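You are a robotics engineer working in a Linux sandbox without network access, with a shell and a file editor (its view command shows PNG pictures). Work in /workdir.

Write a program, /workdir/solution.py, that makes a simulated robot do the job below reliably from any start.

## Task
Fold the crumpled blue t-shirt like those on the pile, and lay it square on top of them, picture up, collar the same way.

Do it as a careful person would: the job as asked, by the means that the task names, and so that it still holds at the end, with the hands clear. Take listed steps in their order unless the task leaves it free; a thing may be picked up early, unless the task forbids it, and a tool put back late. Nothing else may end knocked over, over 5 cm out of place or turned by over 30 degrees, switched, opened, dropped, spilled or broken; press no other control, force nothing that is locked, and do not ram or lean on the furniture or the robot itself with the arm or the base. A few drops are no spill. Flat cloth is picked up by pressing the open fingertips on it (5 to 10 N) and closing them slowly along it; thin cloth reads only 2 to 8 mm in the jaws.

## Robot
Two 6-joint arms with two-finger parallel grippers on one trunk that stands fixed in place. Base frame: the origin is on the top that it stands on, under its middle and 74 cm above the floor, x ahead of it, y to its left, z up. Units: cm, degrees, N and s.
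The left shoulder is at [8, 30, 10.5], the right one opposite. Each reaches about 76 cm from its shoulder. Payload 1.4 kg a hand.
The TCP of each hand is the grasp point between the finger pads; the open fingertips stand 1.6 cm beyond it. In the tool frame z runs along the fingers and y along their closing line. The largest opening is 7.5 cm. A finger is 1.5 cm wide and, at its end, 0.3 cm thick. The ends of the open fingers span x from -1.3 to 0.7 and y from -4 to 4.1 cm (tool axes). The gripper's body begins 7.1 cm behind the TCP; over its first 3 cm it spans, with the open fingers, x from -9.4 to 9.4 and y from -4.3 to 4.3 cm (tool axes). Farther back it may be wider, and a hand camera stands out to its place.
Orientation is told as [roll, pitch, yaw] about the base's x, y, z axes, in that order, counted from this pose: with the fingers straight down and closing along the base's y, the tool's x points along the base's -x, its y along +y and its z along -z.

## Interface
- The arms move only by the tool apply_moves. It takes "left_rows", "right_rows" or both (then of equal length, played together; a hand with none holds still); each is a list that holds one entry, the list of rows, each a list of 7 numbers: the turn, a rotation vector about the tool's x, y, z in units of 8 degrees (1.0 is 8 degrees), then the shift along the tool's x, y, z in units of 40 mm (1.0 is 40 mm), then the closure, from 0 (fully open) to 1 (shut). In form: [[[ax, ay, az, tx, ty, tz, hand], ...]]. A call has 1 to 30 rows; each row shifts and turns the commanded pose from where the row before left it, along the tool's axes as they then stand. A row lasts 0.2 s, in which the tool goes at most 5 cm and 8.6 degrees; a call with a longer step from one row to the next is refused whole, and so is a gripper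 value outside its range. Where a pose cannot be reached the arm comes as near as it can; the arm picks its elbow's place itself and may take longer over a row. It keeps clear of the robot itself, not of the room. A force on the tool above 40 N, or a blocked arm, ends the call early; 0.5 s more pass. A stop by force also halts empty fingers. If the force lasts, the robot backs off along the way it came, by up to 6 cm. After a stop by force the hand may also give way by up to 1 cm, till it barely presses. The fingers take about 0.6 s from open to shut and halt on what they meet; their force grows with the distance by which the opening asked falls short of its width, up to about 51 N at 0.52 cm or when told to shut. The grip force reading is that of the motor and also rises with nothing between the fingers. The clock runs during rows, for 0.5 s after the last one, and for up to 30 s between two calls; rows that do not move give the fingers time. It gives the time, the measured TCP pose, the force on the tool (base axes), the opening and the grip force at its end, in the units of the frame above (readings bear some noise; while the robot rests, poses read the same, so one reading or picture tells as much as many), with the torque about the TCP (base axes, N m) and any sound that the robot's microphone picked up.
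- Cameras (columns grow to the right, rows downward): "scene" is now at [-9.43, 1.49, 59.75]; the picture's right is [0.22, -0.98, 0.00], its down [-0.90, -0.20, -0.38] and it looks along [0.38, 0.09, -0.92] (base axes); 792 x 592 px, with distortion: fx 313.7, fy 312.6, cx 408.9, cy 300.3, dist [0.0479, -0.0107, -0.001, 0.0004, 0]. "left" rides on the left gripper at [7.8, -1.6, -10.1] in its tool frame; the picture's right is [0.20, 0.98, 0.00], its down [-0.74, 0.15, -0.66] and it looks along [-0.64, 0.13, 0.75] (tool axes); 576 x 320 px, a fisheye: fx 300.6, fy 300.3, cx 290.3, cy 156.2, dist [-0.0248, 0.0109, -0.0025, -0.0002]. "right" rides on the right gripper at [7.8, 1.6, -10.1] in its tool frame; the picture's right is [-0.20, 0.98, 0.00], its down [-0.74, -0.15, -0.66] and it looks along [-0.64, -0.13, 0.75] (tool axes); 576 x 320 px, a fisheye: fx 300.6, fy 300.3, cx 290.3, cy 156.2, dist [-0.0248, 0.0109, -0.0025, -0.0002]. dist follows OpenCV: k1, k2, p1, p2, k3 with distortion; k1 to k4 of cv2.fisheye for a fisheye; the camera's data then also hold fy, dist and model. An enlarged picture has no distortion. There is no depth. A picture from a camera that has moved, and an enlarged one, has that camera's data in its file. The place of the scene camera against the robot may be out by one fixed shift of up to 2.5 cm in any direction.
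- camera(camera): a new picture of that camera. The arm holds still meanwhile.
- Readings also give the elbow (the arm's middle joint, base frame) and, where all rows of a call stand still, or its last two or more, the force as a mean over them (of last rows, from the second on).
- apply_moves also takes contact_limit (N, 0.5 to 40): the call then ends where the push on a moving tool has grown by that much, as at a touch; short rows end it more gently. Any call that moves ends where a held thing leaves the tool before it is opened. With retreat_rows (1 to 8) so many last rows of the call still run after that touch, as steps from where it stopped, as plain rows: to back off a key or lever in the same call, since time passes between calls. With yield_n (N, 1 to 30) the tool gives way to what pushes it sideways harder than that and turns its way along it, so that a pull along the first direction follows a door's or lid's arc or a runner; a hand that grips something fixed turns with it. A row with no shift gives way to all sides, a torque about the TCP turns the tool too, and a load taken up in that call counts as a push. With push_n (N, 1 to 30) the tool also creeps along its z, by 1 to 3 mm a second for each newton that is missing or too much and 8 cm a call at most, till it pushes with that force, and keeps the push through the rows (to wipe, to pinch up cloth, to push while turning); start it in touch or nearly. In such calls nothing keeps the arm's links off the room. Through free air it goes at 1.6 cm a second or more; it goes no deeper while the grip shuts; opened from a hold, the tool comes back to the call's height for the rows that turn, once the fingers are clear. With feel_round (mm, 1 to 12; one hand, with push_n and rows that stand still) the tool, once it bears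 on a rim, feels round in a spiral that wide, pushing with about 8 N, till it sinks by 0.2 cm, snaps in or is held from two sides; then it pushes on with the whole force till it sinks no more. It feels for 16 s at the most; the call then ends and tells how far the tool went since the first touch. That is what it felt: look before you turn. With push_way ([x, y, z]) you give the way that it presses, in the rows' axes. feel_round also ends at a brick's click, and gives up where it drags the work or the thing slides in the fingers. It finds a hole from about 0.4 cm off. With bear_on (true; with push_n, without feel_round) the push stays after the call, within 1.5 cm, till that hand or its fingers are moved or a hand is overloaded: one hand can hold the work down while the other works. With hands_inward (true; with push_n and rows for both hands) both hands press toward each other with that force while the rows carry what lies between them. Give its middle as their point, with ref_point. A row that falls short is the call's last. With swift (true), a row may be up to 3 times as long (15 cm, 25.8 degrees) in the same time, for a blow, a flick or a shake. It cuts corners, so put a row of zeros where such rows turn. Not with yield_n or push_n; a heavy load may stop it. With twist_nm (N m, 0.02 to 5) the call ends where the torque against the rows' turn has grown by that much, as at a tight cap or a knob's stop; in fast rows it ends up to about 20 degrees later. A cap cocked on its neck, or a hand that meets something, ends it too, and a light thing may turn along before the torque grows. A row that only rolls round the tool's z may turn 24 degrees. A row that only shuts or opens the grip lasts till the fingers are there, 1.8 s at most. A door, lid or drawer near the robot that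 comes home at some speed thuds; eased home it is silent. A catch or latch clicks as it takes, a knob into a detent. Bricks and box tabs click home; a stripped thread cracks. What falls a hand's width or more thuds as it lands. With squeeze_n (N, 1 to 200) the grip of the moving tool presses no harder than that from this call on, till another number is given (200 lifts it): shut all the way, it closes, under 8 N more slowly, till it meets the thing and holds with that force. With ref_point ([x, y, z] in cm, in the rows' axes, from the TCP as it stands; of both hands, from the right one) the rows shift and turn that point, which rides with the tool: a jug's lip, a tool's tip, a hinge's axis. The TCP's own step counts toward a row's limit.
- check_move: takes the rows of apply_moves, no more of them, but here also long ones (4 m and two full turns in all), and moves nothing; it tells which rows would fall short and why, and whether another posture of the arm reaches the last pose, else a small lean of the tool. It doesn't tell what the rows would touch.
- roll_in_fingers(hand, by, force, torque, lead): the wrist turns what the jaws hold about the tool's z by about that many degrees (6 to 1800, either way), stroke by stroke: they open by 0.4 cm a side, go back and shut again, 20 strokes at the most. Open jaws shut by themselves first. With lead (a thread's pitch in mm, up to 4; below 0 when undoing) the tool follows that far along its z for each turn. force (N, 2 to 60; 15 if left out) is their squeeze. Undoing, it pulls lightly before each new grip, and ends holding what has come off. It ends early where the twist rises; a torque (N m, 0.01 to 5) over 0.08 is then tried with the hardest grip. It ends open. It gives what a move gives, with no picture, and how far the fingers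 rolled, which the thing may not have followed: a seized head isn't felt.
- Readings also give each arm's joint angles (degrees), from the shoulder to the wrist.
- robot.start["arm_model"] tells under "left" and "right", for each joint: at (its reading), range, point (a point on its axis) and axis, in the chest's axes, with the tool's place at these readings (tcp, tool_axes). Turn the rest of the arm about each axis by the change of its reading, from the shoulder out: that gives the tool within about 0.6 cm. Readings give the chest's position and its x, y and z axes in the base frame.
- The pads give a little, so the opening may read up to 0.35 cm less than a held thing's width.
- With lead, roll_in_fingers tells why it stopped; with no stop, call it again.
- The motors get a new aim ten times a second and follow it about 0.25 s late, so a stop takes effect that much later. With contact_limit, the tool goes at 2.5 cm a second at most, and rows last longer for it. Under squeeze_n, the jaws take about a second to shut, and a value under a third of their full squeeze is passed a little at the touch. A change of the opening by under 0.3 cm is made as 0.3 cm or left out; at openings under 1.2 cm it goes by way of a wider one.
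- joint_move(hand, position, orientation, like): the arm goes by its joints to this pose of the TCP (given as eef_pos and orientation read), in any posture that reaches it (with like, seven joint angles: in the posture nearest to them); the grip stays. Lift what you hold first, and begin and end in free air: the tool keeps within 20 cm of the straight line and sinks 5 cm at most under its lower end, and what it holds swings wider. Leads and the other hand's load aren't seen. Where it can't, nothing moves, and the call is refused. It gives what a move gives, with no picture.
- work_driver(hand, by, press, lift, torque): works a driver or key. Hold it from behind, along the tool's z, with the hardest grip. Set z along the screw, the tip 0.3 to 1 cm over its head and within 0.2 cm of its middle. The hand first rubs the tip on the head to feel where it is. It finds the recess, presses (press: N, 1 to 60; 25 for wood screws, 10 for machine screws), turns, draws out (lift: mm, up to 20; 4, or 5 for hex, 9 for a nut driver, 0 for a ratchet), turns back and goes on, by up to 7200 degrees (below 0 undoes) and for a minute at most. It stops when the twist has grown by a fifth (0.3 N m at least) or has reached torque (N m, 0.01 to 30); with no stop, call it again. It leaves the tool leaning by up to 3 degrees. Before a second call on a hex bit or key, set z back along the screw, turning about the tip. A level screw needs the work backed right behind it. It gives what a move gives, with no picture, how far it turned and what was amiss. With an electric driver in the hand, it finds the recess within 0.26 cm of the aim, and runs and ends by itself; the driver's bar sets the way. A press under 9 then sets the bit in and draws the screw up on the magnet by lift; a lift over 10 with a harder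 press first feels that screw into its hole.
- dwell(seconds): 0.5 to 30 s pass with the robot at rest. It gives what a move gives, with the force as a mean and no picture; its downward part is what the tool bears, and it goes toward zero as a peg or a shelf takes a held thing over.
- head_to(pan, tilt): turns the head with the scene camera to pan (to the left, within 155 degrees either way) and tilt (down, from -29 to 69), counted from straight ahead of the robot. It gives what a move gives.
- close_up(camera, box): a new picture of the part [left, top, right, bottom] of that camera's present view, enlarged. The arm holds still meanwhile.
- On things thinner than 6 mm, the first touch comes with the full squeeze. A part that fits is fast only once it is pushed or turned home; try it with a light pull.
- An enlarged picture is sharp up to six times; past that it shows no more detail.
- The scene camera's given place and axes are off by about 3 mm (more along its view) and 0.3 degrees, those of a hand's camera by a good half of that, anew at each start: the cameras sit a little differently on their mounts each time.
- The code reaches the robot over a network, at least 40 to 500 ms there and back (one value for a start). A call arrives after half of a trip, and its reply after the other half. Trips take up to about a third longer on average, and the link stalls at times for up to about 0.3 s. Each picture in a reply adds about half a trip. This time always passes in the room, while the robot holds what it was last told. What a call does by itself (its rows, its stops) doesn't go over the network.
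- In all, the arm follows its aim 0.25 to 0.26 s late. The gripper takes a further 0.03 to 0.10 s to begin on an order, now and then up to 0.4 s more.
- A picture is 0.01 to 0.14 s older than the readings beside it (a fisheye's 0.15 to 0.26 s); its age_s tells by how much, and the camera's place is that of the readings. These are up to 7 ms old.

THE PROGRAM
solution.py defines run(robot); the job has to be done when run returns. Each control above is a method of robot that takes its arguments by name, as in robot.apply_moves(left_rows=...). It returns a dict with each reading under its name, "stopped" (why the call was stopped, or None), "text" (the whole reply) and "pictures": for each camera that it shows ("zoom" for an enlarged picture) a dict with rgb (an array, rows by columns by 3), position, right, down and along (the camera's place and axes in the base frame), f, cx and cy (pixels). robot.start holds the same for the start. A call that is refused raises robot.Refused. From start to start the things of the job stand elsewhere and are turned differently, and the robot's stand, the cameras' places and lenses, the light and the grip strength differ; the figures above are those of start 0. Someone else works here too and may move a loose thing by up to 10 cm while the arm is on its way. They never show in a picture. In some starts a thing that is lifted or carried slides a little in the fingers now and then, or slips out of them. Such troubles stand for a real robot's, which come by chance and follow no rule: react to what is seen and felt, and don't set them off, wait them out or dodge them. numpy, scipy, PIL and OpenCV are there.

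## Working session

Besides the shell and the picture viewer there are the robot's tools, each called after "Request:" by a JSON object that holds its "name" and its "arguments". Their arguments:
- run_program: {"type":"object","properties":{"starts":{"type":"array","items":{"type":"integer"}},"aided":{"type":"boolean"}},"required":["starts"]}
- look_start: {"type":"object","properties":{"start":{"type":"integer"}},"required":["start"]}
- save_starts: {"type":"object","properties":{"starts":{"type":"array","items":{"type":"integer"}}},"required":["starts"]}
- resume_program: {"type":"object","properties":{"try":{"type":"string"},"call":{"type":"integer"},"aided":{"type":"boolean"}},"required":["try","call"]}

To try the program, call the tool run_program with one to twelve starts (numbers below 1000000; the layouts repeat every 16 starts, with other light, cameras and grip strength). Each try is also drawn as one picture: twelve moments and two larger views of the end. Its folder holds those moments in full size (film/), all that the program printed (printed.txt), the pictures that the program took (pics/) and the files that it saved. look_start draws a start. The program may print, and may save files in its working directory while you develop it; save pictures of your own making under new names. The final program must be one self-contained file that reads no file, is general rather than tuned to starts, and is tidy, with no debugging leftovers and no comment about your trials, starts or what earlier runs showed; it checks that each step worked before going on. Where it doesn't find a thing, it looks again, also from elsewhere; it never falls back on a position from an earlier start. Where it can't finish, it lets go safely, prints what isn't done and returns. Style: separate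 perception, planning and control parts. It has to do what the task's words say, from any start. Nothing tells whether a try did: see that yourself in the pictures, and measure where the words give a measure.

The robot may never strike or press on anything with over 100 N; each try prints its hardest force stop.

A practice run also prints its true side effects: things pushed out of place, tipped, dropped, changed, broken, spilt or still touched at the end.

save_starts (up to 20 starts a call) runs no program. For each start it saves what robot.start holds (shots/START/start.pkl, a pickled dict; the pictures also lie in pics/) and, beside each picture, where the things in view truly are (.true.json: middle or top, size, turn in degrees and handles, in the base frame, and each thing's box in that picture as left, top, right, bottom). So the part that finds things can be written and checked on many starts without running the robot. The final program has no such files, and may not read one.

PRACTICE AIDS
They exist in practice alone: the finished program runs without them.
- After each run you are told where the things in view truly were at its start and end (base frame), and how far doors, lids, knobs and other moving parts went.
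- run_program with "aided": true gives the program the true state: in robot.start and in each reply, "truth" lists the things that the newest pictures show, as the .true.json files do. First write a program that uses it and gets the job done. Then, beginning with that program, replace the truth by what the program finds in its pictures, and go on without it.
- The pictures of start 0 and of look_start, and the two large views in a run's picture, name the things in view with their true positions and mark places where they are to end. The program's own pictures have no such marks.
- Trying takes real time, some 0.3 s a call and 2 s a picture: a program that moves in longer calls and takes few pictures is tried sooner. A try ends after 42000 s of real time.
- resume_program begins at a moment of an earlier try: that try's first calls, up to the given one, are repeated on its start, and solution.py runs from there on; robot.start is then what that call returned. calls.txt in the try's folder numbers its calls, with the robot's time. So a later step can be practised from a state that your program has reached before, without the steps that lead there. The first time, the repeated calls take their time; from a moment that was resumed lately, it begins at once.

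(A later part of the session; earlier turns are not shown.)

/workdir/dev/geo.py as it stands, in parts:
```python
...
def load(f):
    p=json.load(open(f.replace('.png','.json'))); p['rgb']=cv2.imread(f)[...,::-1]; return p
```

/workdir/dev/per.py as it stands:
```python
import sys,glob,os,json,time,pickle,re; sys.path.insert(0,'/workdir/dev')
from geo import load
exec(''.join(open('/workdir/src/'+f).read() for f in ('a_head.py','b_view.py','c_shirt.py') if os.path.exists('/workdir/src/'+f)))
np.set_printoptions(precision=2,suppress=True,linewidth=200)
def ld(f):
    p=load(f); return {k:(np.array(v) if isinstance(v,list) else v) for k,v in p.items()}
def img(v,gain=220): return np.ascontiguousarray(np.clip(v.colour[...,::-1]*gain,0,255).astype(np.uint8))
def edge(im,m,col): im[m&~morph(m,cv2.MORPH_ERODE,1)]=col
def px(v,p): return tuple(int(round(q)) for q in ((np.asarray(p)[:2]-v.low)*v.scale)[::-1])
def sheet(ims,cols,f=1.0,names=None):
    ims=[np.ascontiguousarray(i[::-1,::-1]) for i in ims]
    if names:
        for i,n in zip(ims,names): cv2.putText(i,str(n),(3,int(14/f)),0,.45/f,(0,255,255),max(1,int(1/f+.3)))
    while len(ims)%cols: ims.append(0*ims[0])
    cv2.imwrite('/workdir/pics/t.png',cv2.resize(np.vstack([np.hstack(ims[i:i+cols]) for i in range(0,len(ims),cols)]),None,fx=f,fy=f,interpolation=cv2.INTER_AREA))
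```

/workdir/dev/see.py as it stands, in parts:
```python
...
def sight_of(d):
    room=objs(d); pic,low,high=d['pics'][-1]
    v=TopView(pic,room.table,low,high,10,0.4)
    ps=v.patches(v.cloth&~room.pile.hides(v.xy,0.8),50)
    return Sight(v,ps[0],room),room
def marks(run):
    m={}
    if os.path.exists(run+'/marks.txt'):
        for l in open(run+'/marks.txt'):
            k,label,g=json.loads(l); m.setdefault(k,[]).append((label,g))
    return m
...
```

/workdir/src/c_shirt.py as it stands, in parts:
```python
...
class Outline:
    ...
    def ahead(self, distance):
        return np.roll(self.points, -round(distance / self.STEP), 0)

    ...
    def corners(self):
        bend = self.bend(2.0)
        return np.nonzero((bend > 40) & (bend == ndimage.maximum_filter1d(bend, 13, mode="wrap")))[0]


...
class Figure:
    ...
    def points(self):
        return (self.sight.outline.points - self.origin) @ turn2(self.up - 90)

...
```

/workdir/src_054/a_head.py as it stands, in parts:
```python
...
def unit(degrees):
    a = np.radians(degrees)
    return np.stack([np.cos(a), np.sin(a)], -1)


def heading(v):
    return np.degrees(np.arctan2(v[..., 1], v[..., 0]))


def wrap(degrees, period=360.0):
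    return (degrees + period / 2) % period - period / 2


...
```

View /workdir/pics/t.png

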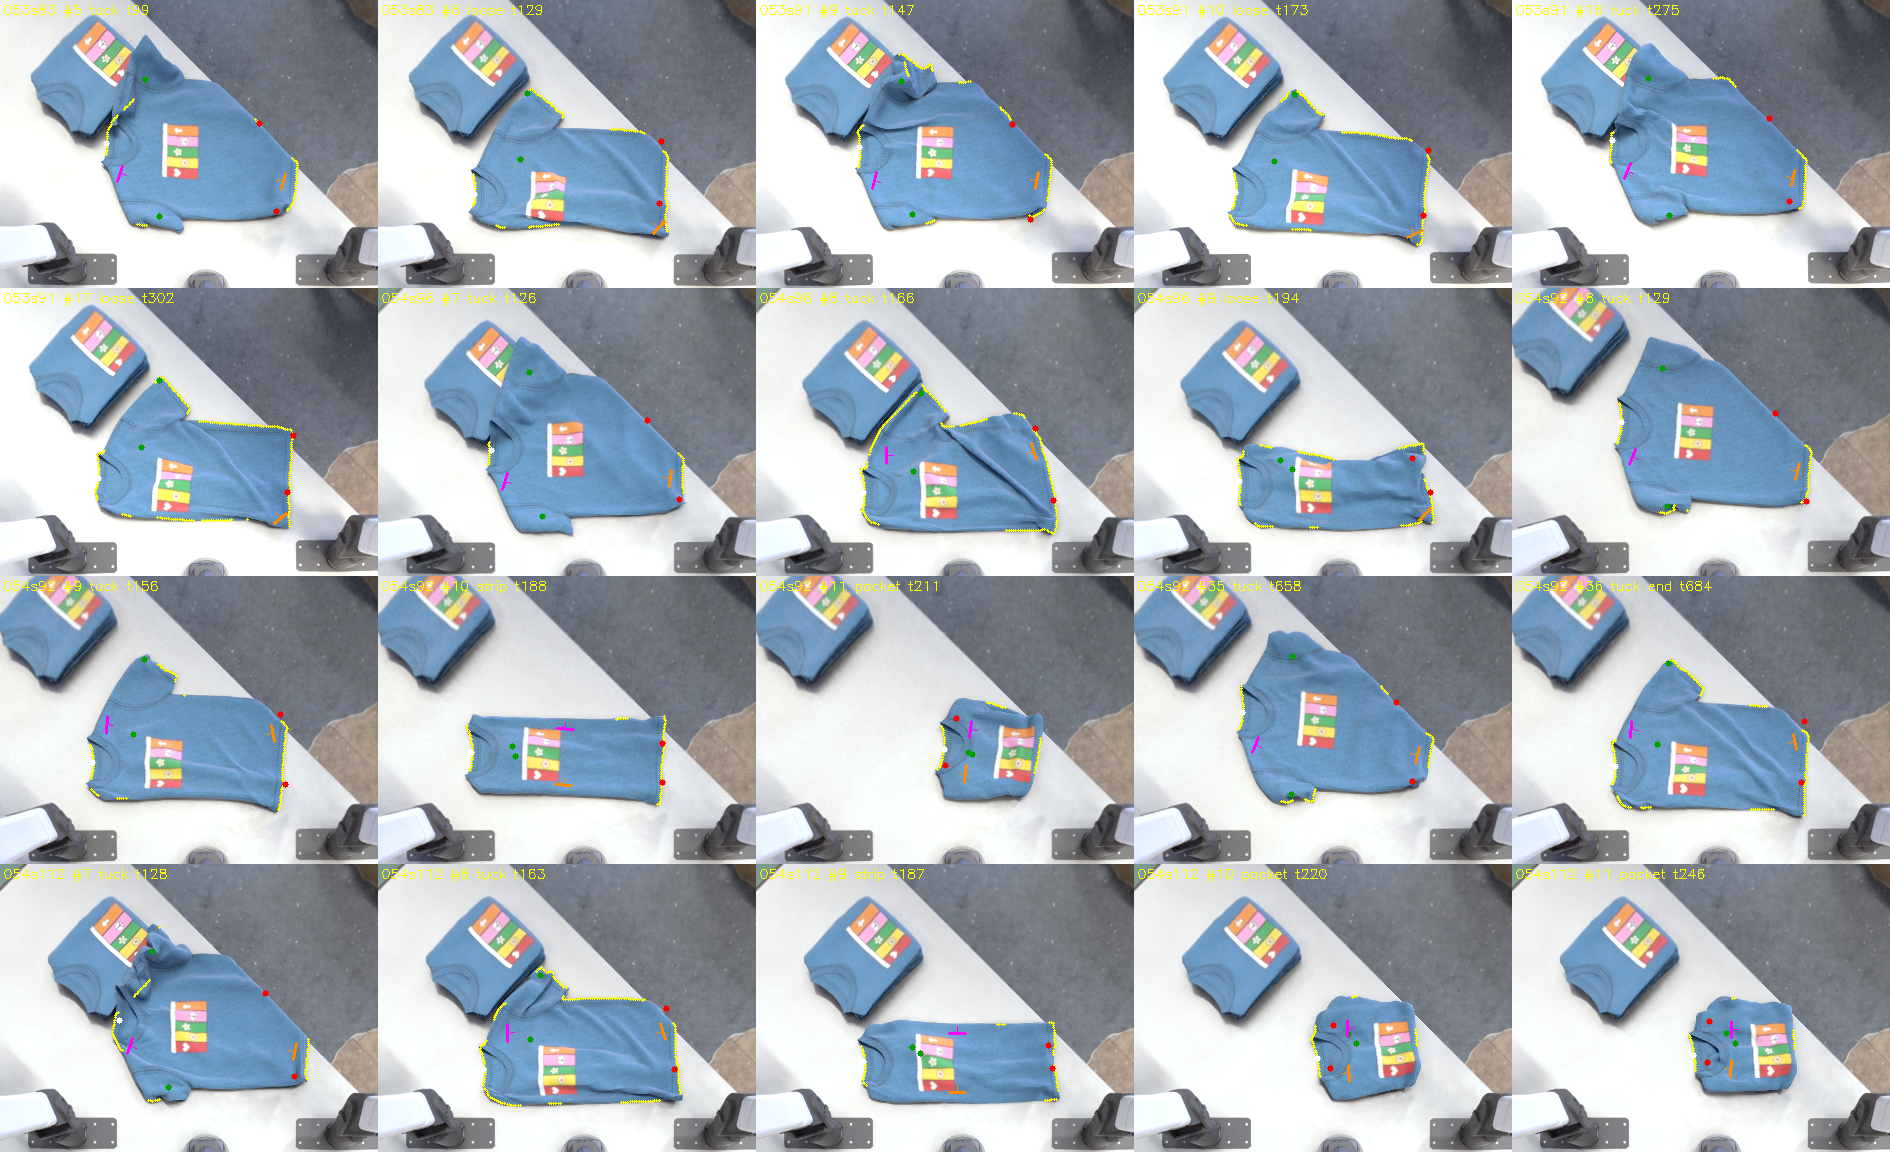

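```bash
cd /workdir; cat > /tmp/t6.py <<'E'
import sys
sys.argv=['x']
src=open('/workdir/dev/see.py').read().split("if __name__")[0]
exec(src)
import glob
rows=[]
for run in sorted(glob.glob('/workdir/runs/04[0-7]*')+glob.glob('/workdir/runs/05[34]*')):
    m=marks(run)
    for k,ls in m.items():
        for label,g in ls:
            if label in('apex','tail','loose','hem') and g:
                f=f'{run}/look{k:02d}.pkl'
                if not os.path.exists(f): continue
                d=pickle.load(open(f,'rb'))
                if not d.get('truth'): continue
                try: s,room=sight_of(d)
                except Exception as e: continue
                t=d['truth']; c=np.array(t['own_corners'])[:,:2]; n=np.array(t['neck'])[:2]
                rows.append(dict(run=run.split('/')[-1],k=k,label=label,g=g,c=c,n=n,pts=s.outline.points,stitch=s.outline.stitch,free=s.free,ends=d.get('ends')))
pickle.dump(rows,open('/tmp/rows.pkl','wb'))
print(len(rows))
E
time python3 /tmp/t6.py
cat > /tmp/t7.py <<'E'
import pickle,numpy as np,itertools
rows=pickle.load(open('/tmp/rows.pkl','rb'))
norm=lambda v:np.linalg.norm(v,axis=-1)
for run,rs in itertools.groupby(rows,key=lambda r:r['run']):
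    out=[]
    for r in rs:
        feats=np.vstack([r['c'],r['n']]); names=['H0','H1','S0','S1','N']
        s=''
        for side,g in r['g'].items():
            d=norm(feats-np.array(g[:2])); s+=f"{side[0]}={names[d.argmin()]}/{d.min():.0f} "
        vis=[i for i in (2,3) if norm(r['pts'][r['free']]-r['c'][i]).min(initial=99)<1.5 and r['c'][i][0]>20]
        out.append(f"{r['k']}{r['label'][0]}:{s}{'*'*len(vis) if r['label']=='apex' else ''}")
    print(run,'|'.join(out))
E
python3 /tmp/t7.py
```

```text
419
040_start32 1l:r=S1/5 |2t:l=H1/2 |4a:l=S0/1 *|6h:r=H0/3 l=H1/3 |13t:r=H1/2 |14t:l=S1/3 
040_start33 1l:r=S1/6 |2t:l=H1/3 |4a:l=S0/1 *|6h:r=H0/3 l=H1/3 |12t:r=H1/6 |14a:l=S0/3 *
040_start34 1l:r=S1/5 |2t:l=H1/3 |4a:l=S0/2 *|6h:r=H0/3 l=H1/4 |13t:r=H0/3 
040_start35 1l:r=S1/6 |2t:l=H1/3 |4a:l=S0/2 *|6h:r=H0/3 l=H1/3 |14t:r=H1/2 
040_start36 1l:r=S1/5 |2t:l=H1/3 |4a:r=N/3 *|6t:r=N/4 |8a:r=S0/2 |10a:r=S1/4 |12a:r=N/3 |14t:r=N/2 |16a:r=S0/2 *|19a:l=H0/5 r=N/2 
040_start37 1l:r=S1/5 |2t:l=H1/3 |4a:l=S0/2 *|6h:r=H0/3 l=H1/3 |12t:r=H0/3 |13t:l=N/6 
040_start39 1l:r=S1/5 |2t:l=H1/3 |4a:l=S0/2 *|6h:r=H0/3 l=H1/3 |12t:r=H1/3 |13t:l=N/2 
040_start40 1l:r=S1/5 |2t:l=H1/2 |4a:l=S0/2 *|6h:r=H0/4 l=H1/3 |12t:r=H1/3 |13t:l=N/7 |15a:r=S0/2 *
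040_start41 1l:r=S1/5 |2t:l=H1/3 |4a:l=S0/2 *|6h:r=H0/4 l=H1/3 |12t:r=H1/1 
040_start42 1l:r=S1/4 |2t:l=H1/2 |3t:l=S0/1 |5h:r=H0/3 l=H1/2 |12l:r=S1/13 |13t:l=S0/5 
040_start43 1l:r=S1/5 |2t:l=H1/3 |4a:l=S0/2 *|6h:r=H0/2 l=H1/3 |8l:r=H0/5 |9t:l=S0/5 |12a:r=S1/2 *|14a:r=S1/2 *|16a:r=H0/2 |18a:r=S1/2 *
040_start44 1l:r=S1/1 |2l:r=S1/4 |3t:l=H1/3 |5a:l=S0/2 *|7h:r=H0/3 l=H1/3 |13t:r=H1/1 
041_start48 1l:r=S1/5 |2t:l=H1/2 |4a:l=S0/2 *|6h:r=H0/4 l=H1/3 |13l:r=S0/12 
041_start49 1l:r=S1/5 |2t:l=H1/3 |4a:l=S0/2 *|6h:r=H0/3 l=H1/3 |13t:r=H1/3 
041_start50 1l:r=S1/5 |2t:l=H1/2 |3t:l=S0/3 |5h:r=H0/2 l=H1/3 |12l:r=S0/15 |13t:l=S1/6 
041_start51 1l:r=S1/6 |2t:l=H1/3 |4a:l=S0/2 *|6h:r=H0/3 l=H1/3 |13l:r=S1/13 
041_start52 1l:r=S1/5 |2t:l=S0/2 |4h:r=H0/2 l=H1/3 |10t:r=H1/3 |11t:l=N/3 |13t:l=S1/6 
041_start53 1l:r=S1/5 |2t:l=H1/3 |4a:l=S0/2 *|6h:r=H0/3 l=H1/4 |8l:r=H0/5 |9t:l=N/4 |11a:l=S1/2 *|13a:l=N/5 |15t:r=H0/9 
041_start54 1l:r=S1/5 |2t:l=H1/4 |4a:l=S0/2 *|6h:r=H0/3 l=H1/3 |13l:r=S1/9 |14t:l=S0/3 |15t:r=H0/2 
041_start56 1l:r=S1/5 |2t:l=H1/2 |4a:l=S0/2 *|6h:r=H0/3 l=H1/3 |12l:r=S1/15 
041_start57 1l:r=S1/5 |2t:l=H1/2 |4a:l=S0/2 *|6h:r=H0/4 l=H1/3 |12l:r=S0/12 |13t:l=S0/2 
041_start58 1l:r=S1/4 |2t:l=H1/2 |4a:l=S0/1 *|6h:r=H0/3 l=H1/2 |13l:r=S0/13 |14t:l=S0/2 
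041_start59 1l:r=S1/5 |2t:l=H1/2 |4a:l=S0/1 *|6h:r=H0/1 l=H1/2 |7l:r=H0/3 |8t:l=S0/2 |10a:r=S1/2 *|12h:r=H0/2 l=H1/3 |14l:r=H0/4 |15l:r=H0/3 
041_start61 1l:r=S1/1 |2t:l=S0/1 |4h:r=H0/4 l=H1/3 |8l:r=S1/10 |9t:l=S0/3 |10t:r=S1/1 |12h:r=H0/3 l=H1/3 |13l:r=H0/2 |14t:l=N/3 
046_start64 1l:r=S1/5 |2t:l=H1/3 |4a:l=S0/2 *|6h:r=H0/4 l=H1/3 
046_start65 1l:r=S1/6 |2t:l=H1/3 |4a:l=S0/2 *|6h:r=H0/3 l=H1/2 
046_start66 1l:r=S1/5 |2t:l=H1/3 |4a:l=S0/1 *|6h:r=H0/3 l=H1/3 
046_start67 1l:r=S1/6 |2t:l=S0/0 |4h:r=H0/3 l=H1/3 
046_start68 1l:r=S1/5 |2t:l=H1/3 |4a:l=S0/2 *|6h:r=H0/3 l=H1/3 
046_start69 1l:r=S1/5 |2t:l=H1/3 |4a:l=S0/1 *|6h:r=H0/3 l=H1/3 |10l:r=S1/13 |11t:l=S0/2 |12t:r=H0/6 |15a:r=S1/2 *
046_start72 1l:r=S1/5 |2t:l=H1/2 |4a:l=S0/1 *|6h:r=H0/3 l=H1/3 |8l:r=H0/5 |9t:l=S0/3 |11a:r=S1/2 *|13h:r=H0/4 l=H1/3 
046_start73 1l:r=S1/5 |2t:l=H1/3 |4a:l=S0/1 *|6h:r=H0/3 l=H1/4 
046_start74 1l:r=S1/4 |2t:l=H1/3 |4a:l=S0/1 *|6h:r=H0/4 l=H1/3 |7l:r=H0/3 |8t:l=N/3 |10a:l=S0/2 **|12a:r=S1/2 *|14h:r=H0/3 l=H1/4 
046_start76 1l:r=S1/1 |2l:r=S1/3 |3t:l=H1/2 |5a:l=S0/1 *|7h:r=H0/4 l=H1/2 
046_start78 1l:r=S1/4 |2t:l=S0/1 |4h:r=H0/3 l=H1/3 
046_start79 1l:r=S1/6 |2t:l=H1/2 |4a:l=S0/1 *|6h:r=H0/2 l=H1/2 
053_start80 1l:r=S1/5 |2t:l=H1/2 |4a:l=S0/2 *|6h:r=H0/3 l=H1/3 |8a:l=H0/4 *|9t:l=H0/2 |11a:l=H1/6 |12t:l=S0/6 |14a:r=S0/2 |16a:l=H1/1 *|18a:r=S1/1 |20a:l=S0/1 *
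053_start81 1l:r=S1/5 |2t:l=H1/3 |4a:l=S0/2 *|6h:r=H0/3 l=H1/3 |12t:r=H0/2 |13t:l=S0/2 |15a:r=S1/2 *
053_start82 1l:r=S1/5 |2t:l=H1/3 |4a:l=S0/2 *|6h:r=H0/3 l=H1/3 |12t:r=H0/3 |13t:l=N/1 |14t:r=H0/6 
053_start83 1l:r=S1/5 |2t:l=S0/4 |4h:r=H0/3 l=H1/3 |6l:r=H0/5 |7t:l=S0/3 |9a:r=S1/2 l=S0/4 *|11a:r=H0/3 |13t:l=S0/4 |15a:r=S1/2 l=N/4 *
053_start84 1l:r=S1/5 |2t:l=H1/3 |4a:l=S0/1 *|6h:r=H0/3 l=H1/3 |12t:r=H0/3 |13t:l=N/3 |16a:r=H1/3 
053_start85 1l:r=S1/5 |2t:l=H1/3 |4a:l=S0/2 *|6h:r=H0/3 l=H1/3 |12t:r=H1/2 |13t:l=N/3 
053_start86 1l:r=S1/5 |2t:l=H1/3 |4a:l=S0/2 *|6h:r=H0/3 l=H1/2 |12t:r=H0/4 |13t:l=S0/5 
053_start87 1l:r=S1/5 |2t:l=S0/2 |4h:r=H0/3 l=H1/3 |10t:r=H1/3 |11t:l=N/2 
053_start88 1l:r=S1/5 |2t:l=H1/3 |4a:l=S0/1 *|6h:r=H0/3 l=H1/3 |12t:r=H1/3 |13t:l=N/4 
053_start89 1l:r=S1/5 |2t:l=H1/3 |4a:l=S0/1 *|6h:r=H0/3 l=H1/3 |12t:r=H1/7 |14a:l=N/5 *|16a:l=S1/5 *
053_start90 1l:r=S1/4 |2t:l=H1/2 |4a:l=S0/1 *|6h:r=H0/3 l=H1/3 |12t:r=H1/2 |13t:l=S1/5 
053_start91 1l:r=S1/5 |2t:l=S0/1 |4a:l=H1/2 r=S1/3 |6a:l=S0/1 *|8h:r=H0/3 l=H1/2 |10l:r=H0/5 |11t:l=S0/1 |13a:r=S1/2 *|15h:r=H0/3 l=H1/3 |17l:r=H0/6 |18t:l=N/8 
054_start100 1l:r=S1/5 |2t:l=H1/3 |4a:l=S0/1 *|6h:r=H0/4 l=H1/3 
054_start105 1l:r=S1/5 |2t:l=H1/2 |4a:l=S0/2 *|6h:r=H0/3 l=H1/3 |9l:r=H0/8 |10t:l=S0/6 |12a:r=S1/7 *|14a:l=S1/2 *|16a:r=S0/2 *|18h:r=H1/3 l=H0/3 |19l:l=H1/3 |20t:r=N/1 |22a:l=H0/4 **|24a:l=H1/6 *|26t:r=N/4 |28a:l=H0/7 *|30a:r=N/1 |32t:r=N/3 |34a:l=H1/11 *
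054_start112 1l:r=S1/5 |2t:l=H1/2 |4a:l=S0/2 *|6h:r=H0/3 l=H1/2 |12l:r=S1/13 |13t:l=S0/1 |14t:r=H0/3 |16t:r=H0/5 |18t:r=H0/4 |20t:l=S0/4 |22t:l=S0/4 |24t:r=H0/3 |26a:l=S0/4 |28a:r=H1/4 |30a:l=S1/6 *|32a:l=N/7 |34t:r=H0/1 
054_start45 1l:r=S1/1 |2l:r=S1/3 |3t:l=H1/2 |5a:l=S0/1 *|7h:r=H0/2 l=H1/3 |13t:r=H1/3 |14t:l=N/4 |16a:l=S0/3 *|19a:r=S1/3 |21a:r=H0/1 l=S0/2 |23t:l=S0/2 |25a:r=S1/0 |27h:r=H0/3 l=H1/4 
054_start92 1l:r=S1/1 |2l:r=S1/3 |3t:l=H1/2 |5a:l=S0/1 *|7h:r=H0/3 l=H1/3 |13t:r=H1/3 |15a:l=N/4 *|17t:l=N/6 |19t:r=H1/3 |21a:l=N/3 |23a:l=S1/4 |25t:r=H1/2 |28a:r=H0/0 |30a:l=S0/2 *|32a:r=S1/0 |34h:r=H0/3 l=H1/3 
054_start94 1l:r=S1/4 |2t:l=S0/2 |4h:r=H0/3 l=H1/3 
054_start95 1l:r=S1/6 |2t:l=H1/3 |4a:l=S0/2 *|6h:r=H0/3 l=H1/3 |12t:r=H0/4 |13t:l=N/4 |14t:r=H0/3 |16a:l=S0/1 *|18a:r=S1/0 |20h:r=H0/4 l=H1/3 
054_start96 1l:r=S1/5 |2t:l=H1/4 |4a:l=S0/2 *|6h:r=H0/3 l=H1/3 |9l:r=H0/5 |10t:l=N/3 |13a:r=H1/3 *|15a:l=S1/3 *|17a:l=N/4 *|19a:r=S1/2 *|21t:l=S0/3 |23a:l=H1/5 r=S1/1 |25a:l=S0/1 *|27a:l=H1/2 |29a:r=S0/1 *|31t:r=N/1 |33a:l=H0/2 *|35t:l=H0/6 |37a:r=S0/1 *
054_start97 1l:r=S1/5 |2t:l=H1/3 |4a:l=S0/2 *|6h:r=H0/3 l=H1/3 
054_start98 1l:r=S1/5 |2t:l=H1/3 |4a:l=S0/1 *|6h:r=H0/3 l=H1/3 
054_start99 1l:r=S1/5 |2t:l=H1/2 |4a:l=S0/2 *|6h:r=H0/3 l=H1/3 
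real	0m32.111s
user	0m28.058s
sys	0m1.697s
```

```bash
cd /workdir; python3 dev/see.py 7 3.2 053_start83:8,9,10,11,12,14,15,16,17 054_start96:20,22,23,24,25,26,27,28,29,30 054_start45:19,20,21,22 053_start91:3,4 053_start80:6,7,8,9,10,19,21 040_start43:11,13,15
```

```text
(no output)
```

View /workdir/pics/t.png

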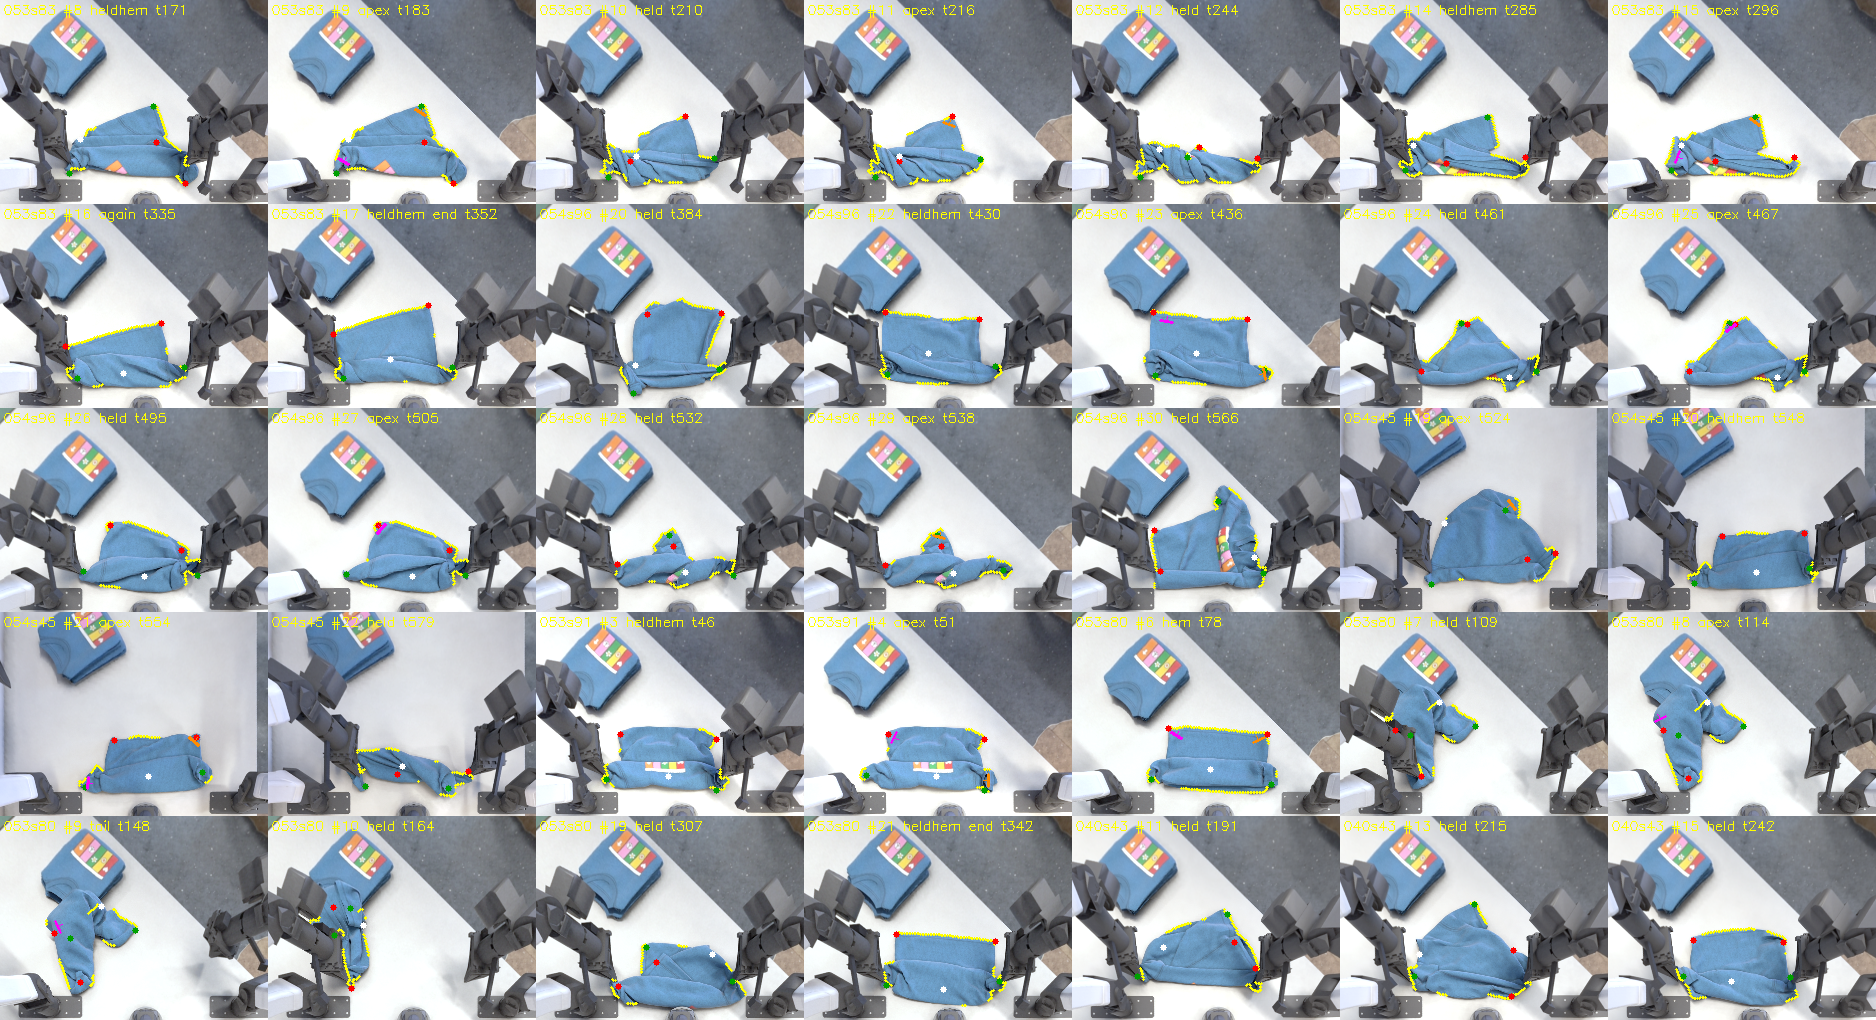

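```bash
cd /workdir; cat > /tmp/t8.py <<'E'
import sys
sys.argv=['x']
src=open('/workdir/dev/see.py').read().split("if __name__")[0]
exec(src)
import glob
out=[]
for run in sorted(glob.glob('/workdir/runs/04[0-7]*')+glob.glob('/workdir/runs/05[34]*')+glob.glob('/workdir/runs/039*')):
    m=marks(run)
    for k,ls in m.items():
        label=ls[0][0]
        if label in('apex','held','heldhem','hem','again','loose'):
            f=f'{run}/look{k:02d}.pkl'
            if not os.path.exists(f): continue
            d=pickle.load(open(f,'rb'))
            if not d.get('truth'): continue
            try: s,room=sight_of(d)
            except Exception as e: continue
            c=np.array(d['truth']['own_corners'])[:2,:2]
            o=s.outline; found=[]
            for first,last in itertools.permutations(o.corners(),2):
                st=(first+np.arange((last-first)%len(o.points)+1))%len(o.points)
                ends=o.points[[first,last]]; chord,inward=norm(ends[1]-ends[0]),heading(ends[1]-ends[0])+90
                bow=np.abs((o.points[st]-ends[0])@unit(inward)).max()
                if not (22<chord<34.5 and len(st)*o.STEP<1.12*chord and bow<3.5 and abs(wrap(inward-180))<32): continue
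                fl=heading(np.array([o.ahead(-3.5)[first],o.ahead(3.5)[last]])-ends)
                err=min(norm(ends-c).max(),norm(ends-c[::-1]).max())
                found.append((run.split('/')[-1],k,label,chord,len(st)*o.STEP/chord,bow,wrap(inward-180),np.abs(wrap(fl-inward)).max(),s.free[st].mean(),np.minimum(o.stitch[st]/0.035,1).mean(),(o.stitch[st]>0.025).mean(),err))
            if found: out.append(max(found,key=lambda r:r[3]*(r[4]<1.055 and r[5]<2.6)+0.01*r[3]))
pickle.dump(out,open('/tmp/hems.pkl','wb'))
E
python3 /tmp/t8.py; python3 - <<'E'
import pickle,numpy as np
o=pickle.load(open('/tmp/hems.pkl','rb'))
print('run k label chord len bow angle flank free stitch frac err')
good=[r for r in o if r[2] in('hem','heldhem') and r[-1]<3]
a=np.array([r[3:] for r in good]); print(len(a)); print(np.percentile(a,[0,5,50,95,100],axis=0).round(2))
for r in o:
    if not(r[2] in('hem','heldhem') and r[-1]<3): print(r[0],r[1],r[2],*[f'{x:.2f}' for x in r[3:]])
E
```

```text
run k label chord len bow angle flank free stitch frac err
173
[[ 27.07   1.01   0.2  -22.67   0.69   0.97   0.35   0.2    0.38]
 [ 28.62   1.01   0.26 -10.26   2.23   1.     0.76   0.62   0.47]
 [ 30.46   1.02   0.53  -6.7    8.4    1.     0.99   0.99   0.91]
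 [ 31.25   1.04   1.9    4.88  19.55   1.     1.     1.     1.8 ]
 [ 31.72   1.05   2.58  15.94  30.56   1.     1.     1.     2.36]]
039_start16 3 held 22.61 1.03 1.19 -11.86 34.03 1.00 0.44 0.11 20.34
039_start16 4 apex 22.79 1.03 1.29 -11.55 33.41 1.00 0.46 0.13 20.48
039_start16 11 held 25.34 1.10 1.96 23.25 20.08 1.00 0.63 0.50 29.77
039_start16 12 apex 25.56 1.11 1.83 23.43 18.27 1.00 0.62 0.50 29.85
039_start16 13 held 32.83 1.07 3.13 -17.24 18.11 1.00 0.47 0.36 29.28
039_start16 14 apex 32.84 1.07 3.06 -16.57 19.44 1.00 0.48 0.37 29.38
039_start16 15 held 24.58 1.07 2.61 30.48 52.23 1.00 0.67 0.50 26.42
039_start16 16 apex 24.59 1.07 2.61 30.33 52.27 1.00 0.65 0.51 26.37
039_start17 3 held 22.91 1.05 2.26 0.24 27.87 1.00 0.42 0.14 14.26
039_start17 4 apex 22.92 1.05 2.27 0.39 27.52 1.00 0.44 0.23 15.16
039_start18 3 held 22.56 1.03 1.14 0.19 39.88 1.00 0.45 0.10 17.64
039_start18 4 apex 22.73 1.03 1.26 0.44 39.55 1.00 0.46 0.12 17.39
039_start19 3 held 22.59 1.04 2.11 -0.61 30.94 1.00 0.53 0.17 19.72
039_start19 4 apex 22.73 1.04 2.20 -0.33 30.15 1.00 0.54 0.13 20.11
039_start20 3 held 22.98 1.02 0.98 -16.74 33.45 1.00 0.55 0.18 25.29
039_start20 4 apex 22.97 1.02 0.98 -16.77 33.50 1.00 0.55 0.16 25.13
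039_start22 3 held 22.80 1.03 1.22 -8.76 37.06 1.00 0.58 0.17 21.33
039_start22 4 apex 22.78 1.03 1.22 -8.56 37.11 1.00 0.56 0.15 21.51
039_start22 8 again 28.68 1.05 2.14 -17.43 14.02 1.00 0.62 0.43 21.17
039_start22 9 held 22.94 1.02 0.61 -12.59 38.65 1.00 0.50 0.13 24.54
039_start22 10 apex 22.91 1.03 0.63 -12.15 38.15 1.00 0.47 0.12 23.88
039_start23 3 held 22.71 1.02 1.20 -15.62 29.68 1.00 0.49 0.14 23.87
039_start23 4 apex 22.69 1.02 1.21 -15.55 29.78 1.00 0.49 0.11 25.13
039_start23 10 held 27.79 1.04 1.60 25.70 20.32 1.00 0.56 0.24 29.84
039_start23 11 apex 27.78 1.04 1.62 25.88 20.10 1.00 0.54 0.25 29.76
039_start23 14 again 26.78 1.05 1.70 24.77 65.01 1.00 0.38 0.22 27.74
039_start23 15 held 31.32 1.02 1.23 29.56 16.77 1.00 0.46 0.29 30.79
039_start23 16 apex 31.10 1.02 1.14 29.34 19.06 1.00 0.48 0.33 30.56
039_start25 3 held 22.69 1.02 1.08 -13.04 32.97 1.00 0.39 0.06 23.88
039_start25 4 apex 22.84 1.03 1.14 -13.22 33.50 1.00 0.41 0.07 23.38
039_start25 11 held 28.63 1.04 1.56 28.02 11.83 1.00 0.70 0.49 30.72
039_start25 12 apex 28.61 1.04 1.49 27.61 13.73 1.00 0.70 0.46 30.64
039_start26 3 held 22.72 1.05 1.82 0.74 43.84 1.00 0.44 0.15 15.92
039_start26 4 apex 22.75 1.04 1.76 0.59 43.75 1.00 0.45 0.15 16.00
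039_start30 4 apex 22.39 1.03 1.06 7.55 34.71 1.00 0.51 0.12 11.96
040_start32 3 held 22.42 1.04 1.24 -8.37 29.19 1.00 0.43 0.06 19.07
040_start32 4 apex 22.43 1.04 1.24 -8.61 29.08 1.00 0.44 0.17 18.77
040_start33 3 held 22.97 1.03 1.58 -1.21 32.36 1.00 0.54 0.16 18.42
040_start33 4 apex 22.99 1.03 1.57 -1.35 32.23 1.00 0.53 0.13 17.97
040_start33 15 held 22.53 1.03 1.46 3.81 31.02 1.00 0.47 0.15 24.16
040_start34 3 held 22.24 1.02 0.87 -9.31 36.46 1.00 0.55 0.11 22.95
040_start34 4 apex 22.25 1.02 0.89 -9.47 36.44 1.00 0.51 0.10 23.73
040_start35 3 held 22.61 1.03 1.21 -6.85 36.03 1.00 0.50 0.14 19.10
040_start35 4 apex 22.61 1.03 1.25 -6.52 35.67 1.00 0.47 0.15 18.79
040_start36 4 apex 22.03 1.03 0.81 -3.09 33.12 1.00 0.37 0.10 17.89
040_start36 5 held 33.19 1.08 2.76 8.21 40.05 1.00 0.77 0.71 15.76
040_start36 7 held 28.72 1.02 0.59 13.68 60.11 1.00 0.18 0.11 8.65
040_start36 8 apex 28.79 1.02 0.47 14.44 58.61 1.00 0.09 0.03 8.83
040_start36 15 held 33.59 1.05 1.32 11.55 38.44 1.00 0.73 0.66 19.59
040_start36 16 apex 33.60 1.05 1.44 11.84 46.40 1.00 0.73 0.66 19.55
040_start36 17 again 26.81 1.04 1.20 -15.66 51.97 1.00 0.59 0.36 27.04
040_start36 18 heldhem 27.88 1.02 1.14 -21.83 14.67 1.00 0.38 0.09 28.98
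040_start36 19 apex 33.13 1.05 1.36 -21.60 55.65 1.00 0.45 0.12 34.10
040_start37 3 held 22.63 1.03 1.17 -4.17 39.73 1.00 0.55 0.17 20.76
040_start37 4 apex 22.82 1.03 1.25 -4.17 39.31 1.00 0.55 0.16 22.39
040_start37 14 again 31.99 1.05 1.74 13.21 10.33 1.00 0.69 0.51 31.94
040_start39 3 held 22.92 1.03 1.17 -20.14 34.85 1.00 0.38 0.10 24.77
040_start39 4 apex 22.92 1.03 1.18 -20.15 34.87 1.00 0.38 0.11 24.09
040_start39 14 heldhem 32.16 1.05 2.13 1.11 22.18 1.00 0.62 0.53 31.87
040_start40 3 held 23.17 1.04 1.40 -5.56 41.30 1.00 0.58 0.21 18.62
040_start40 4 apex 23.16 1.04 1.41 -5.54 41.29 1.00 0.55 0.09 18.88
040_start40 14 held 25.44 1.05 2.05 30.59 32.16 1.00 0.66 0.42 26.73
040_start40 15 apex 25.46 1.05 2.01 30.91 31.63 1.00 0.62 0.41 26.77
040_start41 3 held 22.87 1.04 1.51 -12.10 40.55 1.00 0.42 0.07 24.33
040_start41 4 apex 22.86 1.04 1.51 -12.12 40.23 1.00 0.39 0.06 23.64
040_start43 3 held 22.53 1.03 1.62 -10.51 21.97 1.00 0.49 0.11 19.88
040_start43 4 apex 22.50 1.03 1.64 -10.22 22.28 1.00 0.49 0.13 18.77
040_start43 10 again 27.86 1.02 0.66 23.29 10.44 1.00 0.34 0.12 30.29
040_start43 15 held 29.22 1.04 3.05 -0.40 1.27 1.00 0.83 0.78 1.35
040_start43 16 apex 29.21 1.04 3.08 -0.75 1.54 1.00 0.83 0.78 1.30
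040_start44 4 held 22.88 1.03 1.27 -9.00 33.29 1.00 0.56 0.24 21.20
040_start44 5 apex 22.87 1.03 1.26 -8.95 33.32 1.00 0.56 0.24 21.86
041_start48 3 held 22.72 1.02 0.73 -12.26 41.60 1.00 0.47 0.04 23.06
041_start48 4 apex 22.67 1.03 0.82 -11.74 41.19 1.00 0.48 0.05 22.42
041_start49 3 held 22.71 1.03 1.49 -5.63 33.77 1.00 0.55 0.15 19.88
041_start49 4 apex 22.86 1.04 1.59 -5.59 33.31 1.00 0.54 0.14 19.43
041_start51 3 held 22.73 1.03 1.50 -8.67 37.36 1.00 0.50 0.13 21.26
041_start51 4 apex 22.74 1.03 1.51 -8.54 37.58 1.00 0.53 0.10 21.24
041_start53 3 held 22.48 1.02 0.87 -11.39 39.86 1.00 0.53 0.13 23.31
041_start53 4 apex 22.43 1.03 0.89 -11.01 40.08 1.00 0.58 0.17 23.26
041_start54 3 held 23.01 1.02 0.76 -10.22 36.58 1.00 0.49 0.05 21.66
041_start54 4 apex 23.18 1.02 0.86 -10.15 36.06 1.00 0.49 0.13 21.96
041_start56 3 held 30.60 1.09 3.43 -14.55 36.38 1.00 0.60 0.36 18.53
041_start56 4 apex 22.82 1.05 1.17 -6.50 41.66 1.00 0.46 0.10 18.81
041_start57 3 held 22.66 1.03 1.03 -11.50 35.60 1.00 0.52 0.10 24.44
041_start57 4 apex 22.85 1.03 1.14 -11.55 35.97 1.00 0.52 0.16 25.38
041_start58 3 held 29.22 1.09 3.13 -11.57 35.96 1.00 0.71 0.48 19.41
041_start58 4 apex 29.23 1.09 3.12 -11.62 35.81 1.00 0.70 0.48 19.43
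041_start59 3 held 22.87 1.04 1.91 -4.34 30.36 1.00 0.55 0.19 19.20
041_start59 4 apex 22.90 1.04 1.88 -4.58 30.29 1.00 0.61 0.26 19.43
041_start61 13 loose 27.00 1.07 1.84 -5.18 102.53 1.00 0.29 0.00 26.90
046_start64 3 held 22.50 1.03 1.44 -9.62 19.78 1.00 0.46 0.06 20.07
046_start64 4 apex 22.49 1.03 1.47 -9.54 19.77 1.00 0.43 0.06 19.54
046_start65 3 held 22.62 1.03 1.11 -9.83 36.19 1.00 0.50 0.11 22.46
046_start65 4 apex 22.63 1.03 1.11 -9.78 35.83 1.00 0.48 0.10 19.83
046_start66 3 held 22.66 1.04 1.65 -0.77 31.37 1.00 0.52 0.12 18.94
046_start66 4 apex 22.70 1.04 1.65 -1.46 31.72 1.00 0.55 0.17 20.41
046_start68 3 held 22.56 1.03 1.63 -3.88 33.74 1.00 0.58 0.17 20.20
046_start68 4 apex 22.57 1.03 1.61 -4.09 34.15 1.00 0.58 0.18 20.28
046_start69 3 held 22.97 1.04 1.84 -1.59 37.15 1.00 0.47 0.12 19.27
046_start69 4 apex 22.97 1.04 1.84 -1.64 37.23 1.00 0.50 0.19 18.61
046_start69 13 again 25.05 1.05 2.05 22.83 30.23 1.00 0.31 0.10 24.40
046_start69 14 held 27.60 1.05 1.79 31.35 38.95 1.00 0.59 0.43 26.78
046_start69 15 apex 27.83 1.05 1.84 31.41 39.92 1.00 0.59 0.43 26.97
046_start72 10 held 23.46 1.02 0.89 22.95 42.67 1.00 0.51 0.21 30.43
046_start72 11 apex 23.45 1.02 0.89 22.82 42.48 1.00 0.55 0.23 30.41
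046_start73 3 held 22.99 1.03 1.34 -4.56 35.17 1.00 0.47 0.15 20.14
046_start73 4 apex 23.01 1.03 1.31 -4.70 35.18 1.00 0.49 0.16 20.32
046_start74 3 held 22.39 1.03 1.07 -0.52 30.25 1.00 0.41 0.05 15.87
046_start74 4 apex 22.35 1.03 1.10 -0.14 30.03 1.00 0.41 0.05 15.77
046_start74 11 held 23.68 1.02 0.87 12.44 47.09 1.00 0.60 0.21 20.28
046_start74 12 apex 23.67 1.02 0.92 12.14 46.86 1.00 0.59 0.22 20.76
046_start76 4 held 22.92 1.04 1.78 -9.04 34.83 1.00 0.49 0.17 17.53
046_start76 5 apex 22.92 1.04 1.77 -9.18 34.91 1.00 0.53 0.14 17.77
046_start79 3 held 22.68 1.04 1.68 -1.13 31.27 1.00 0.46 0.12 19.05
046_start79 4 apex 22.73 1.03 1.66 -1.50 31.18 1.00 0.47 0.13 18.62
053_start81 3 held 22.80 1.03 1.39 -5.49 33.95 1.00 0.50 0.13 19.83
053_start81 4 apex 22.77 1.03 1.43 -5.27 33.76 1.00 0.51 0.11 20.50
053_start81 14 held 23.11 1.03 0.82 11.32 58.03 1.00 0.66 0.34 18.21
053_start81 15 apex 23.14 1.03 0.80 11.60 59.20 1.00 0.63 0.33 17.97
053_start82 3 held 22.67 1.04 1.52 -0.84 33.66 1.00 0.49 0.11 18.48
053_start82 4 apex 22.65 1.04 1.53 -0.80 33.93 1.00 0.49 0.13 18.29
053_start83 8 heldhem 27.49 1.05 1.46 23.45 49.20 1.00 0.55 0.25 25.92
053_start83 9 apex 27.49 1.05 1.48 23.44 48.86 1.00 0.68 0.38 25.80
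053_start83 14 heldhem 27.07 1.05 0.98 16.38 11.90 1.00 0.60 0.39 16.90
053_start83 15 apex 22.12 1.03 0.76 14.92 69.30 1.00 0.48 0.21 17.19
053_start83 16 again 29.81 1.01 0.47 14.38 5.38 1.00 1.00 1.00 0.93
053_start84 3 held 22.49 1.03 1.61 -10.06 22.60 1.00 0.46 0.12 19.53
053_start84 4 apex 22.48 1.03 1.61 -10.30 22.83 1.00 0.45 0.05 22.17
053_start84 14 again 26.38 1.03 1.24 3.92 42.54 1.00 0.59 0.37 26.44
053_start84 15 held 28.09 1.05 3.42 19.98 15.40 1.00 0.65 0.41 27.89
053_start84 16 apex 28.06 1.04 3.12 20.05 14.07 1.00 0.63 0.37 27.96
053_start85 3 held 22.91 1.03 1.07 -7.15 37.87 1.00 0.55 0.33 22.05
053_start85 4 apex 22.87 1.03 1.09 -6.68 37.87 1.00 0.61 0.38 23.08
053_start86 3 held 22.71 1.02 0.93 -16.45 40.15 1.00 0.56 0.15 23.71
053_start86 4 apex 22.71 1.02 0.92 -16.51 39.99 1.00 0.50 0.11 23.95
053_start88 3 held 23.28 1.04 1.87 -3.61 38.07 1.00 0.43 0.11 16.55
053_start88 4 apex 23.27 1.04 1.86 -3.73 38.51 1.00 0.42 0.10 16.56
053_start89 3 held 23.18 1.04 1.12 -9.05 42.73 1.00 0.39 0.02 17.71
053_start89 4 apex 23.19 1.03 1.13 -8.74 41.66 1.00 0.39 0.04 18.92
053_start90 3 held 22.80 1.04 1.70 -2.06 36.26 1.00 0.56 0.18 21.64
053_start90 4 apex 22.75 1.04 1.72 -1.83 36.33 1.00 0.60 0.22 21.61
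053_start90 14 held 23.94 1.11 3.08 26.65 7.59 1.00 0.42 0.21 23.23
053_start91 4 apex 30.24 1.05 2.61 -2.25 21.31 1.00 0.45 0.20 0.94
053_start91 5 held 22.89 1.03 0.88 -7.42 50.46 1.00 0.59 0.21 16.81
053_start91 6 apex 22.83 1.03 0.89 -6.93 50.27 1.00 0.56 0.22 16.89
054_start100 3 held 22.81 1.03 1.32 -5.58 38.43 1.00 0.45 0.09 18.28
054_start100 4 apex 22.81 1.03 1.31 -5.70 38.52 1.00 0.44 0.09 18.73
054_start105 3 held 22.79 1.03 1.33 -12.60 35.04 1.00 0.51 0.11 24.73
054_start105 4 apex 22.80 1.03 1.32 -12.68 35.10 1.00 0.52 0.13 24.89
054_start105 11 held 25.84 1.11 2.41 23.15 9.41 1.00 0.54 0.33 29.27
054_start105 12 apex 26.04 1.11 2.49 23.28 8.01 1.00 0.51 0.34 29.35
054_start105 30 apex 29.36 1.12 2.80 -10.58 22.61 1.00 0.54 0.34 34.87
054_start105 31 held 22.64 1.06 0.94 2.70 51.36 1.00 0.37 0.26 29.97
054_start105 35 held 24.16 1.09 3.34 -7.48 39.60 1.00 0.62 0.46 31.67
054_start112 3 held 22.60 1.03 1.14 -8.78 33.25 1.00 0.50 0.13 21.16
054_start112 4 apex 22.44 1.02 1.04 -9.24 33.64 1.00 0.50 0.12 21.06
054_start112 21 held 25.70 1.07 1.31 8.06 39.85 1.00 0.84 0.79 26.98
054_start112 23 held 24.73 1.07 1.28 10.61 26.79 1.00 0.87 0.76 25.54
054_start112 25 held 22.36 1.08 2.70 12.85 44.82 1.00 0.78 0.62 26.13
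054_start112 29 held 27.11 1.06 2.32 -22.84 44.26 1.00 0.39 0.03 23.71
054_start112 31 held 25.85 1.09 2.11 22.06 10.81 1.00 0.60 0.40 26.51
054_start112 32 apex 26.10 1.09 2.05 22.14 42.20 1.00 0.58 0.39 26.85
054_start112 33 held 33.29 1.10 1.99 -0.79 74.62 1.00 0.39 0.24 13.98
054_start45 4 held 23.21 1.03 1.20 -2.71 29.50 1.00 0.51 0.20 18.36
054_start45 5 apex 23.34 1.04 1.29 -2.67 29.95 1.00 0.48 0.18 19.19
054_start45 15 held 23.38 1.05 2.18 -16.37 44.97 1.00 0.49 0.32 22.47
054_start45 17 again 25.29 1.03 0.58 -1.23 23.58 1.00 0.72 0.61 25.38
054_start45 21 apex 27.28 1.04 0.60 2.01 24.24 1.00 0.50 0.38 1.18
054_start45 25 apex 22.06 1.04 1.83 7.83 37.02 1.00 0.36 0.09 15.06
054_start92 4 held 31.50 1.06 3.42 -11.45 34.40 1.00 0.65 0.33 16.68
054_start92 5 apex 31.54 1.05 3.41 -11.62 34.11 1.00 0.63 0.32 16.75
054_start92 14 held 23.26 1.06 1.73 -21.59 44.80 1.00 0.50 0.46 18.46
054_start92 15 apex 23.03 1.06 1.75 -21.66 44.36 1.00 0.53 0.40 18.40
054_start92 20 held 22.37 1.10 3.06 19.71 19.03 1.00 0.79 0.70 31.31
054_start92 21 apex 22.68 1.09 2.49 17.06 29.18 1.00 0.88 0.81 31.97
054_start92 24 held 30.34 1.09 2.18 18.09 31.50 1.00 0.64 0.45 29.70
054_start92 26 again 26.94 1.04 1.20 24.65 72.00 1.00 0.45 0.20 24.94
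054_start92 27 held 29.15 1.05 1.71 27.49 8.93 1.00 0.46 0.21 26.89
054_start92 28 apex 29.11 1.05 1.71 27.46 9.19 1.00 0.49 0.24 26.89
054_start95 3 held 22.63 1.03 1.07 -6.28 35.94 1.00 0.60 0.19 20.48
054_start95 4 apex 22.80 1.03 1.15 -6.38 36.20 1.00 0.62 0.22 19.99
054_start95 15 held 23.40 1.10 1.94 3.59 115.03 1.00 0.61 0.30 23.60
054_start95 16 apex 23.42 1.10 1.91 3.56 114.38 1.00 0.60 0.25 23.53
054_start95 17 held 22.65 1.03 0.63 4.56 43.41 1.00 0.57 0.24 16.96
054_start95 18 apex 22.65 1.03 0.55 4.88 43.54 1.00 0.59 0.30 17.01
054_start96 3 held 22.67 1.03 0.97 -9.18 42.26 1.00 0.53 0.19 18.59
054_start96 4 apex 22.68 1.03 0.94 -9.33 42.28 1.00 0.46 0.08 18.60
054_start96 11 again 31.29 1.05 1.43 8.98 22.25 1.00 0.81 0.74 31.36
054_start96 12 held 29.20 1.09 2.68 13.45 31.80 1.00 0.62 0.45 30.50
054_start96 13 apex 29.19 1.09 2.67 13.34 31.73 1.00 0.61 0.42 30.46
054_start96 20 held 22.07 1.09 2.60 -10.50 40.17 1.00 0.82 0.66 4.59
054_start96 23 apex 29.46 1.03 1.22 -5.31 6.27 0.97 0.91 0.88 0.83
054_start96 26 held 26.74 1.05 2.65 -17.44 16.50 1.00 0.87 0.81 2.26
054_start96 27 apex 26.84 1.05 2.74 -17.53 16.56 1.00 0.87 0.80 2.29
054_start96 32 held 25.34 1.10 2.19 26.38 42.06 1.00 0.57 0.40 15.72
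054_start96 34 held 23.69 1.03 1.09 -5.12 31.56 1.00 0.48 0.32 33.73
054_start97 3 held 22.73 1.02 0.91 -8.52 38.95 1.00 0.54 0.09 22.30
054_start97 4 apex 22.89 1.03 1.00 -8.45 38.64 1.00 0.54 0.12 22.65
054_start98 3 held 22.74 1.03 1.46 -0.59 34.99 1.00 0.56 0.17 18.61
054_start98 4 apex 22.70 1.04 1.51 -0.47 35.64 1.00 0.54 0.14 18.34
054_start99 3 held 22.40 1.03 0.93 -8.39 38.28 1.00 0.58 0.15 20.20
054_start99 4 apex 22.39 1.03 0.96 -8.24 38.28 1.00 0.53 0.13 21.34
```

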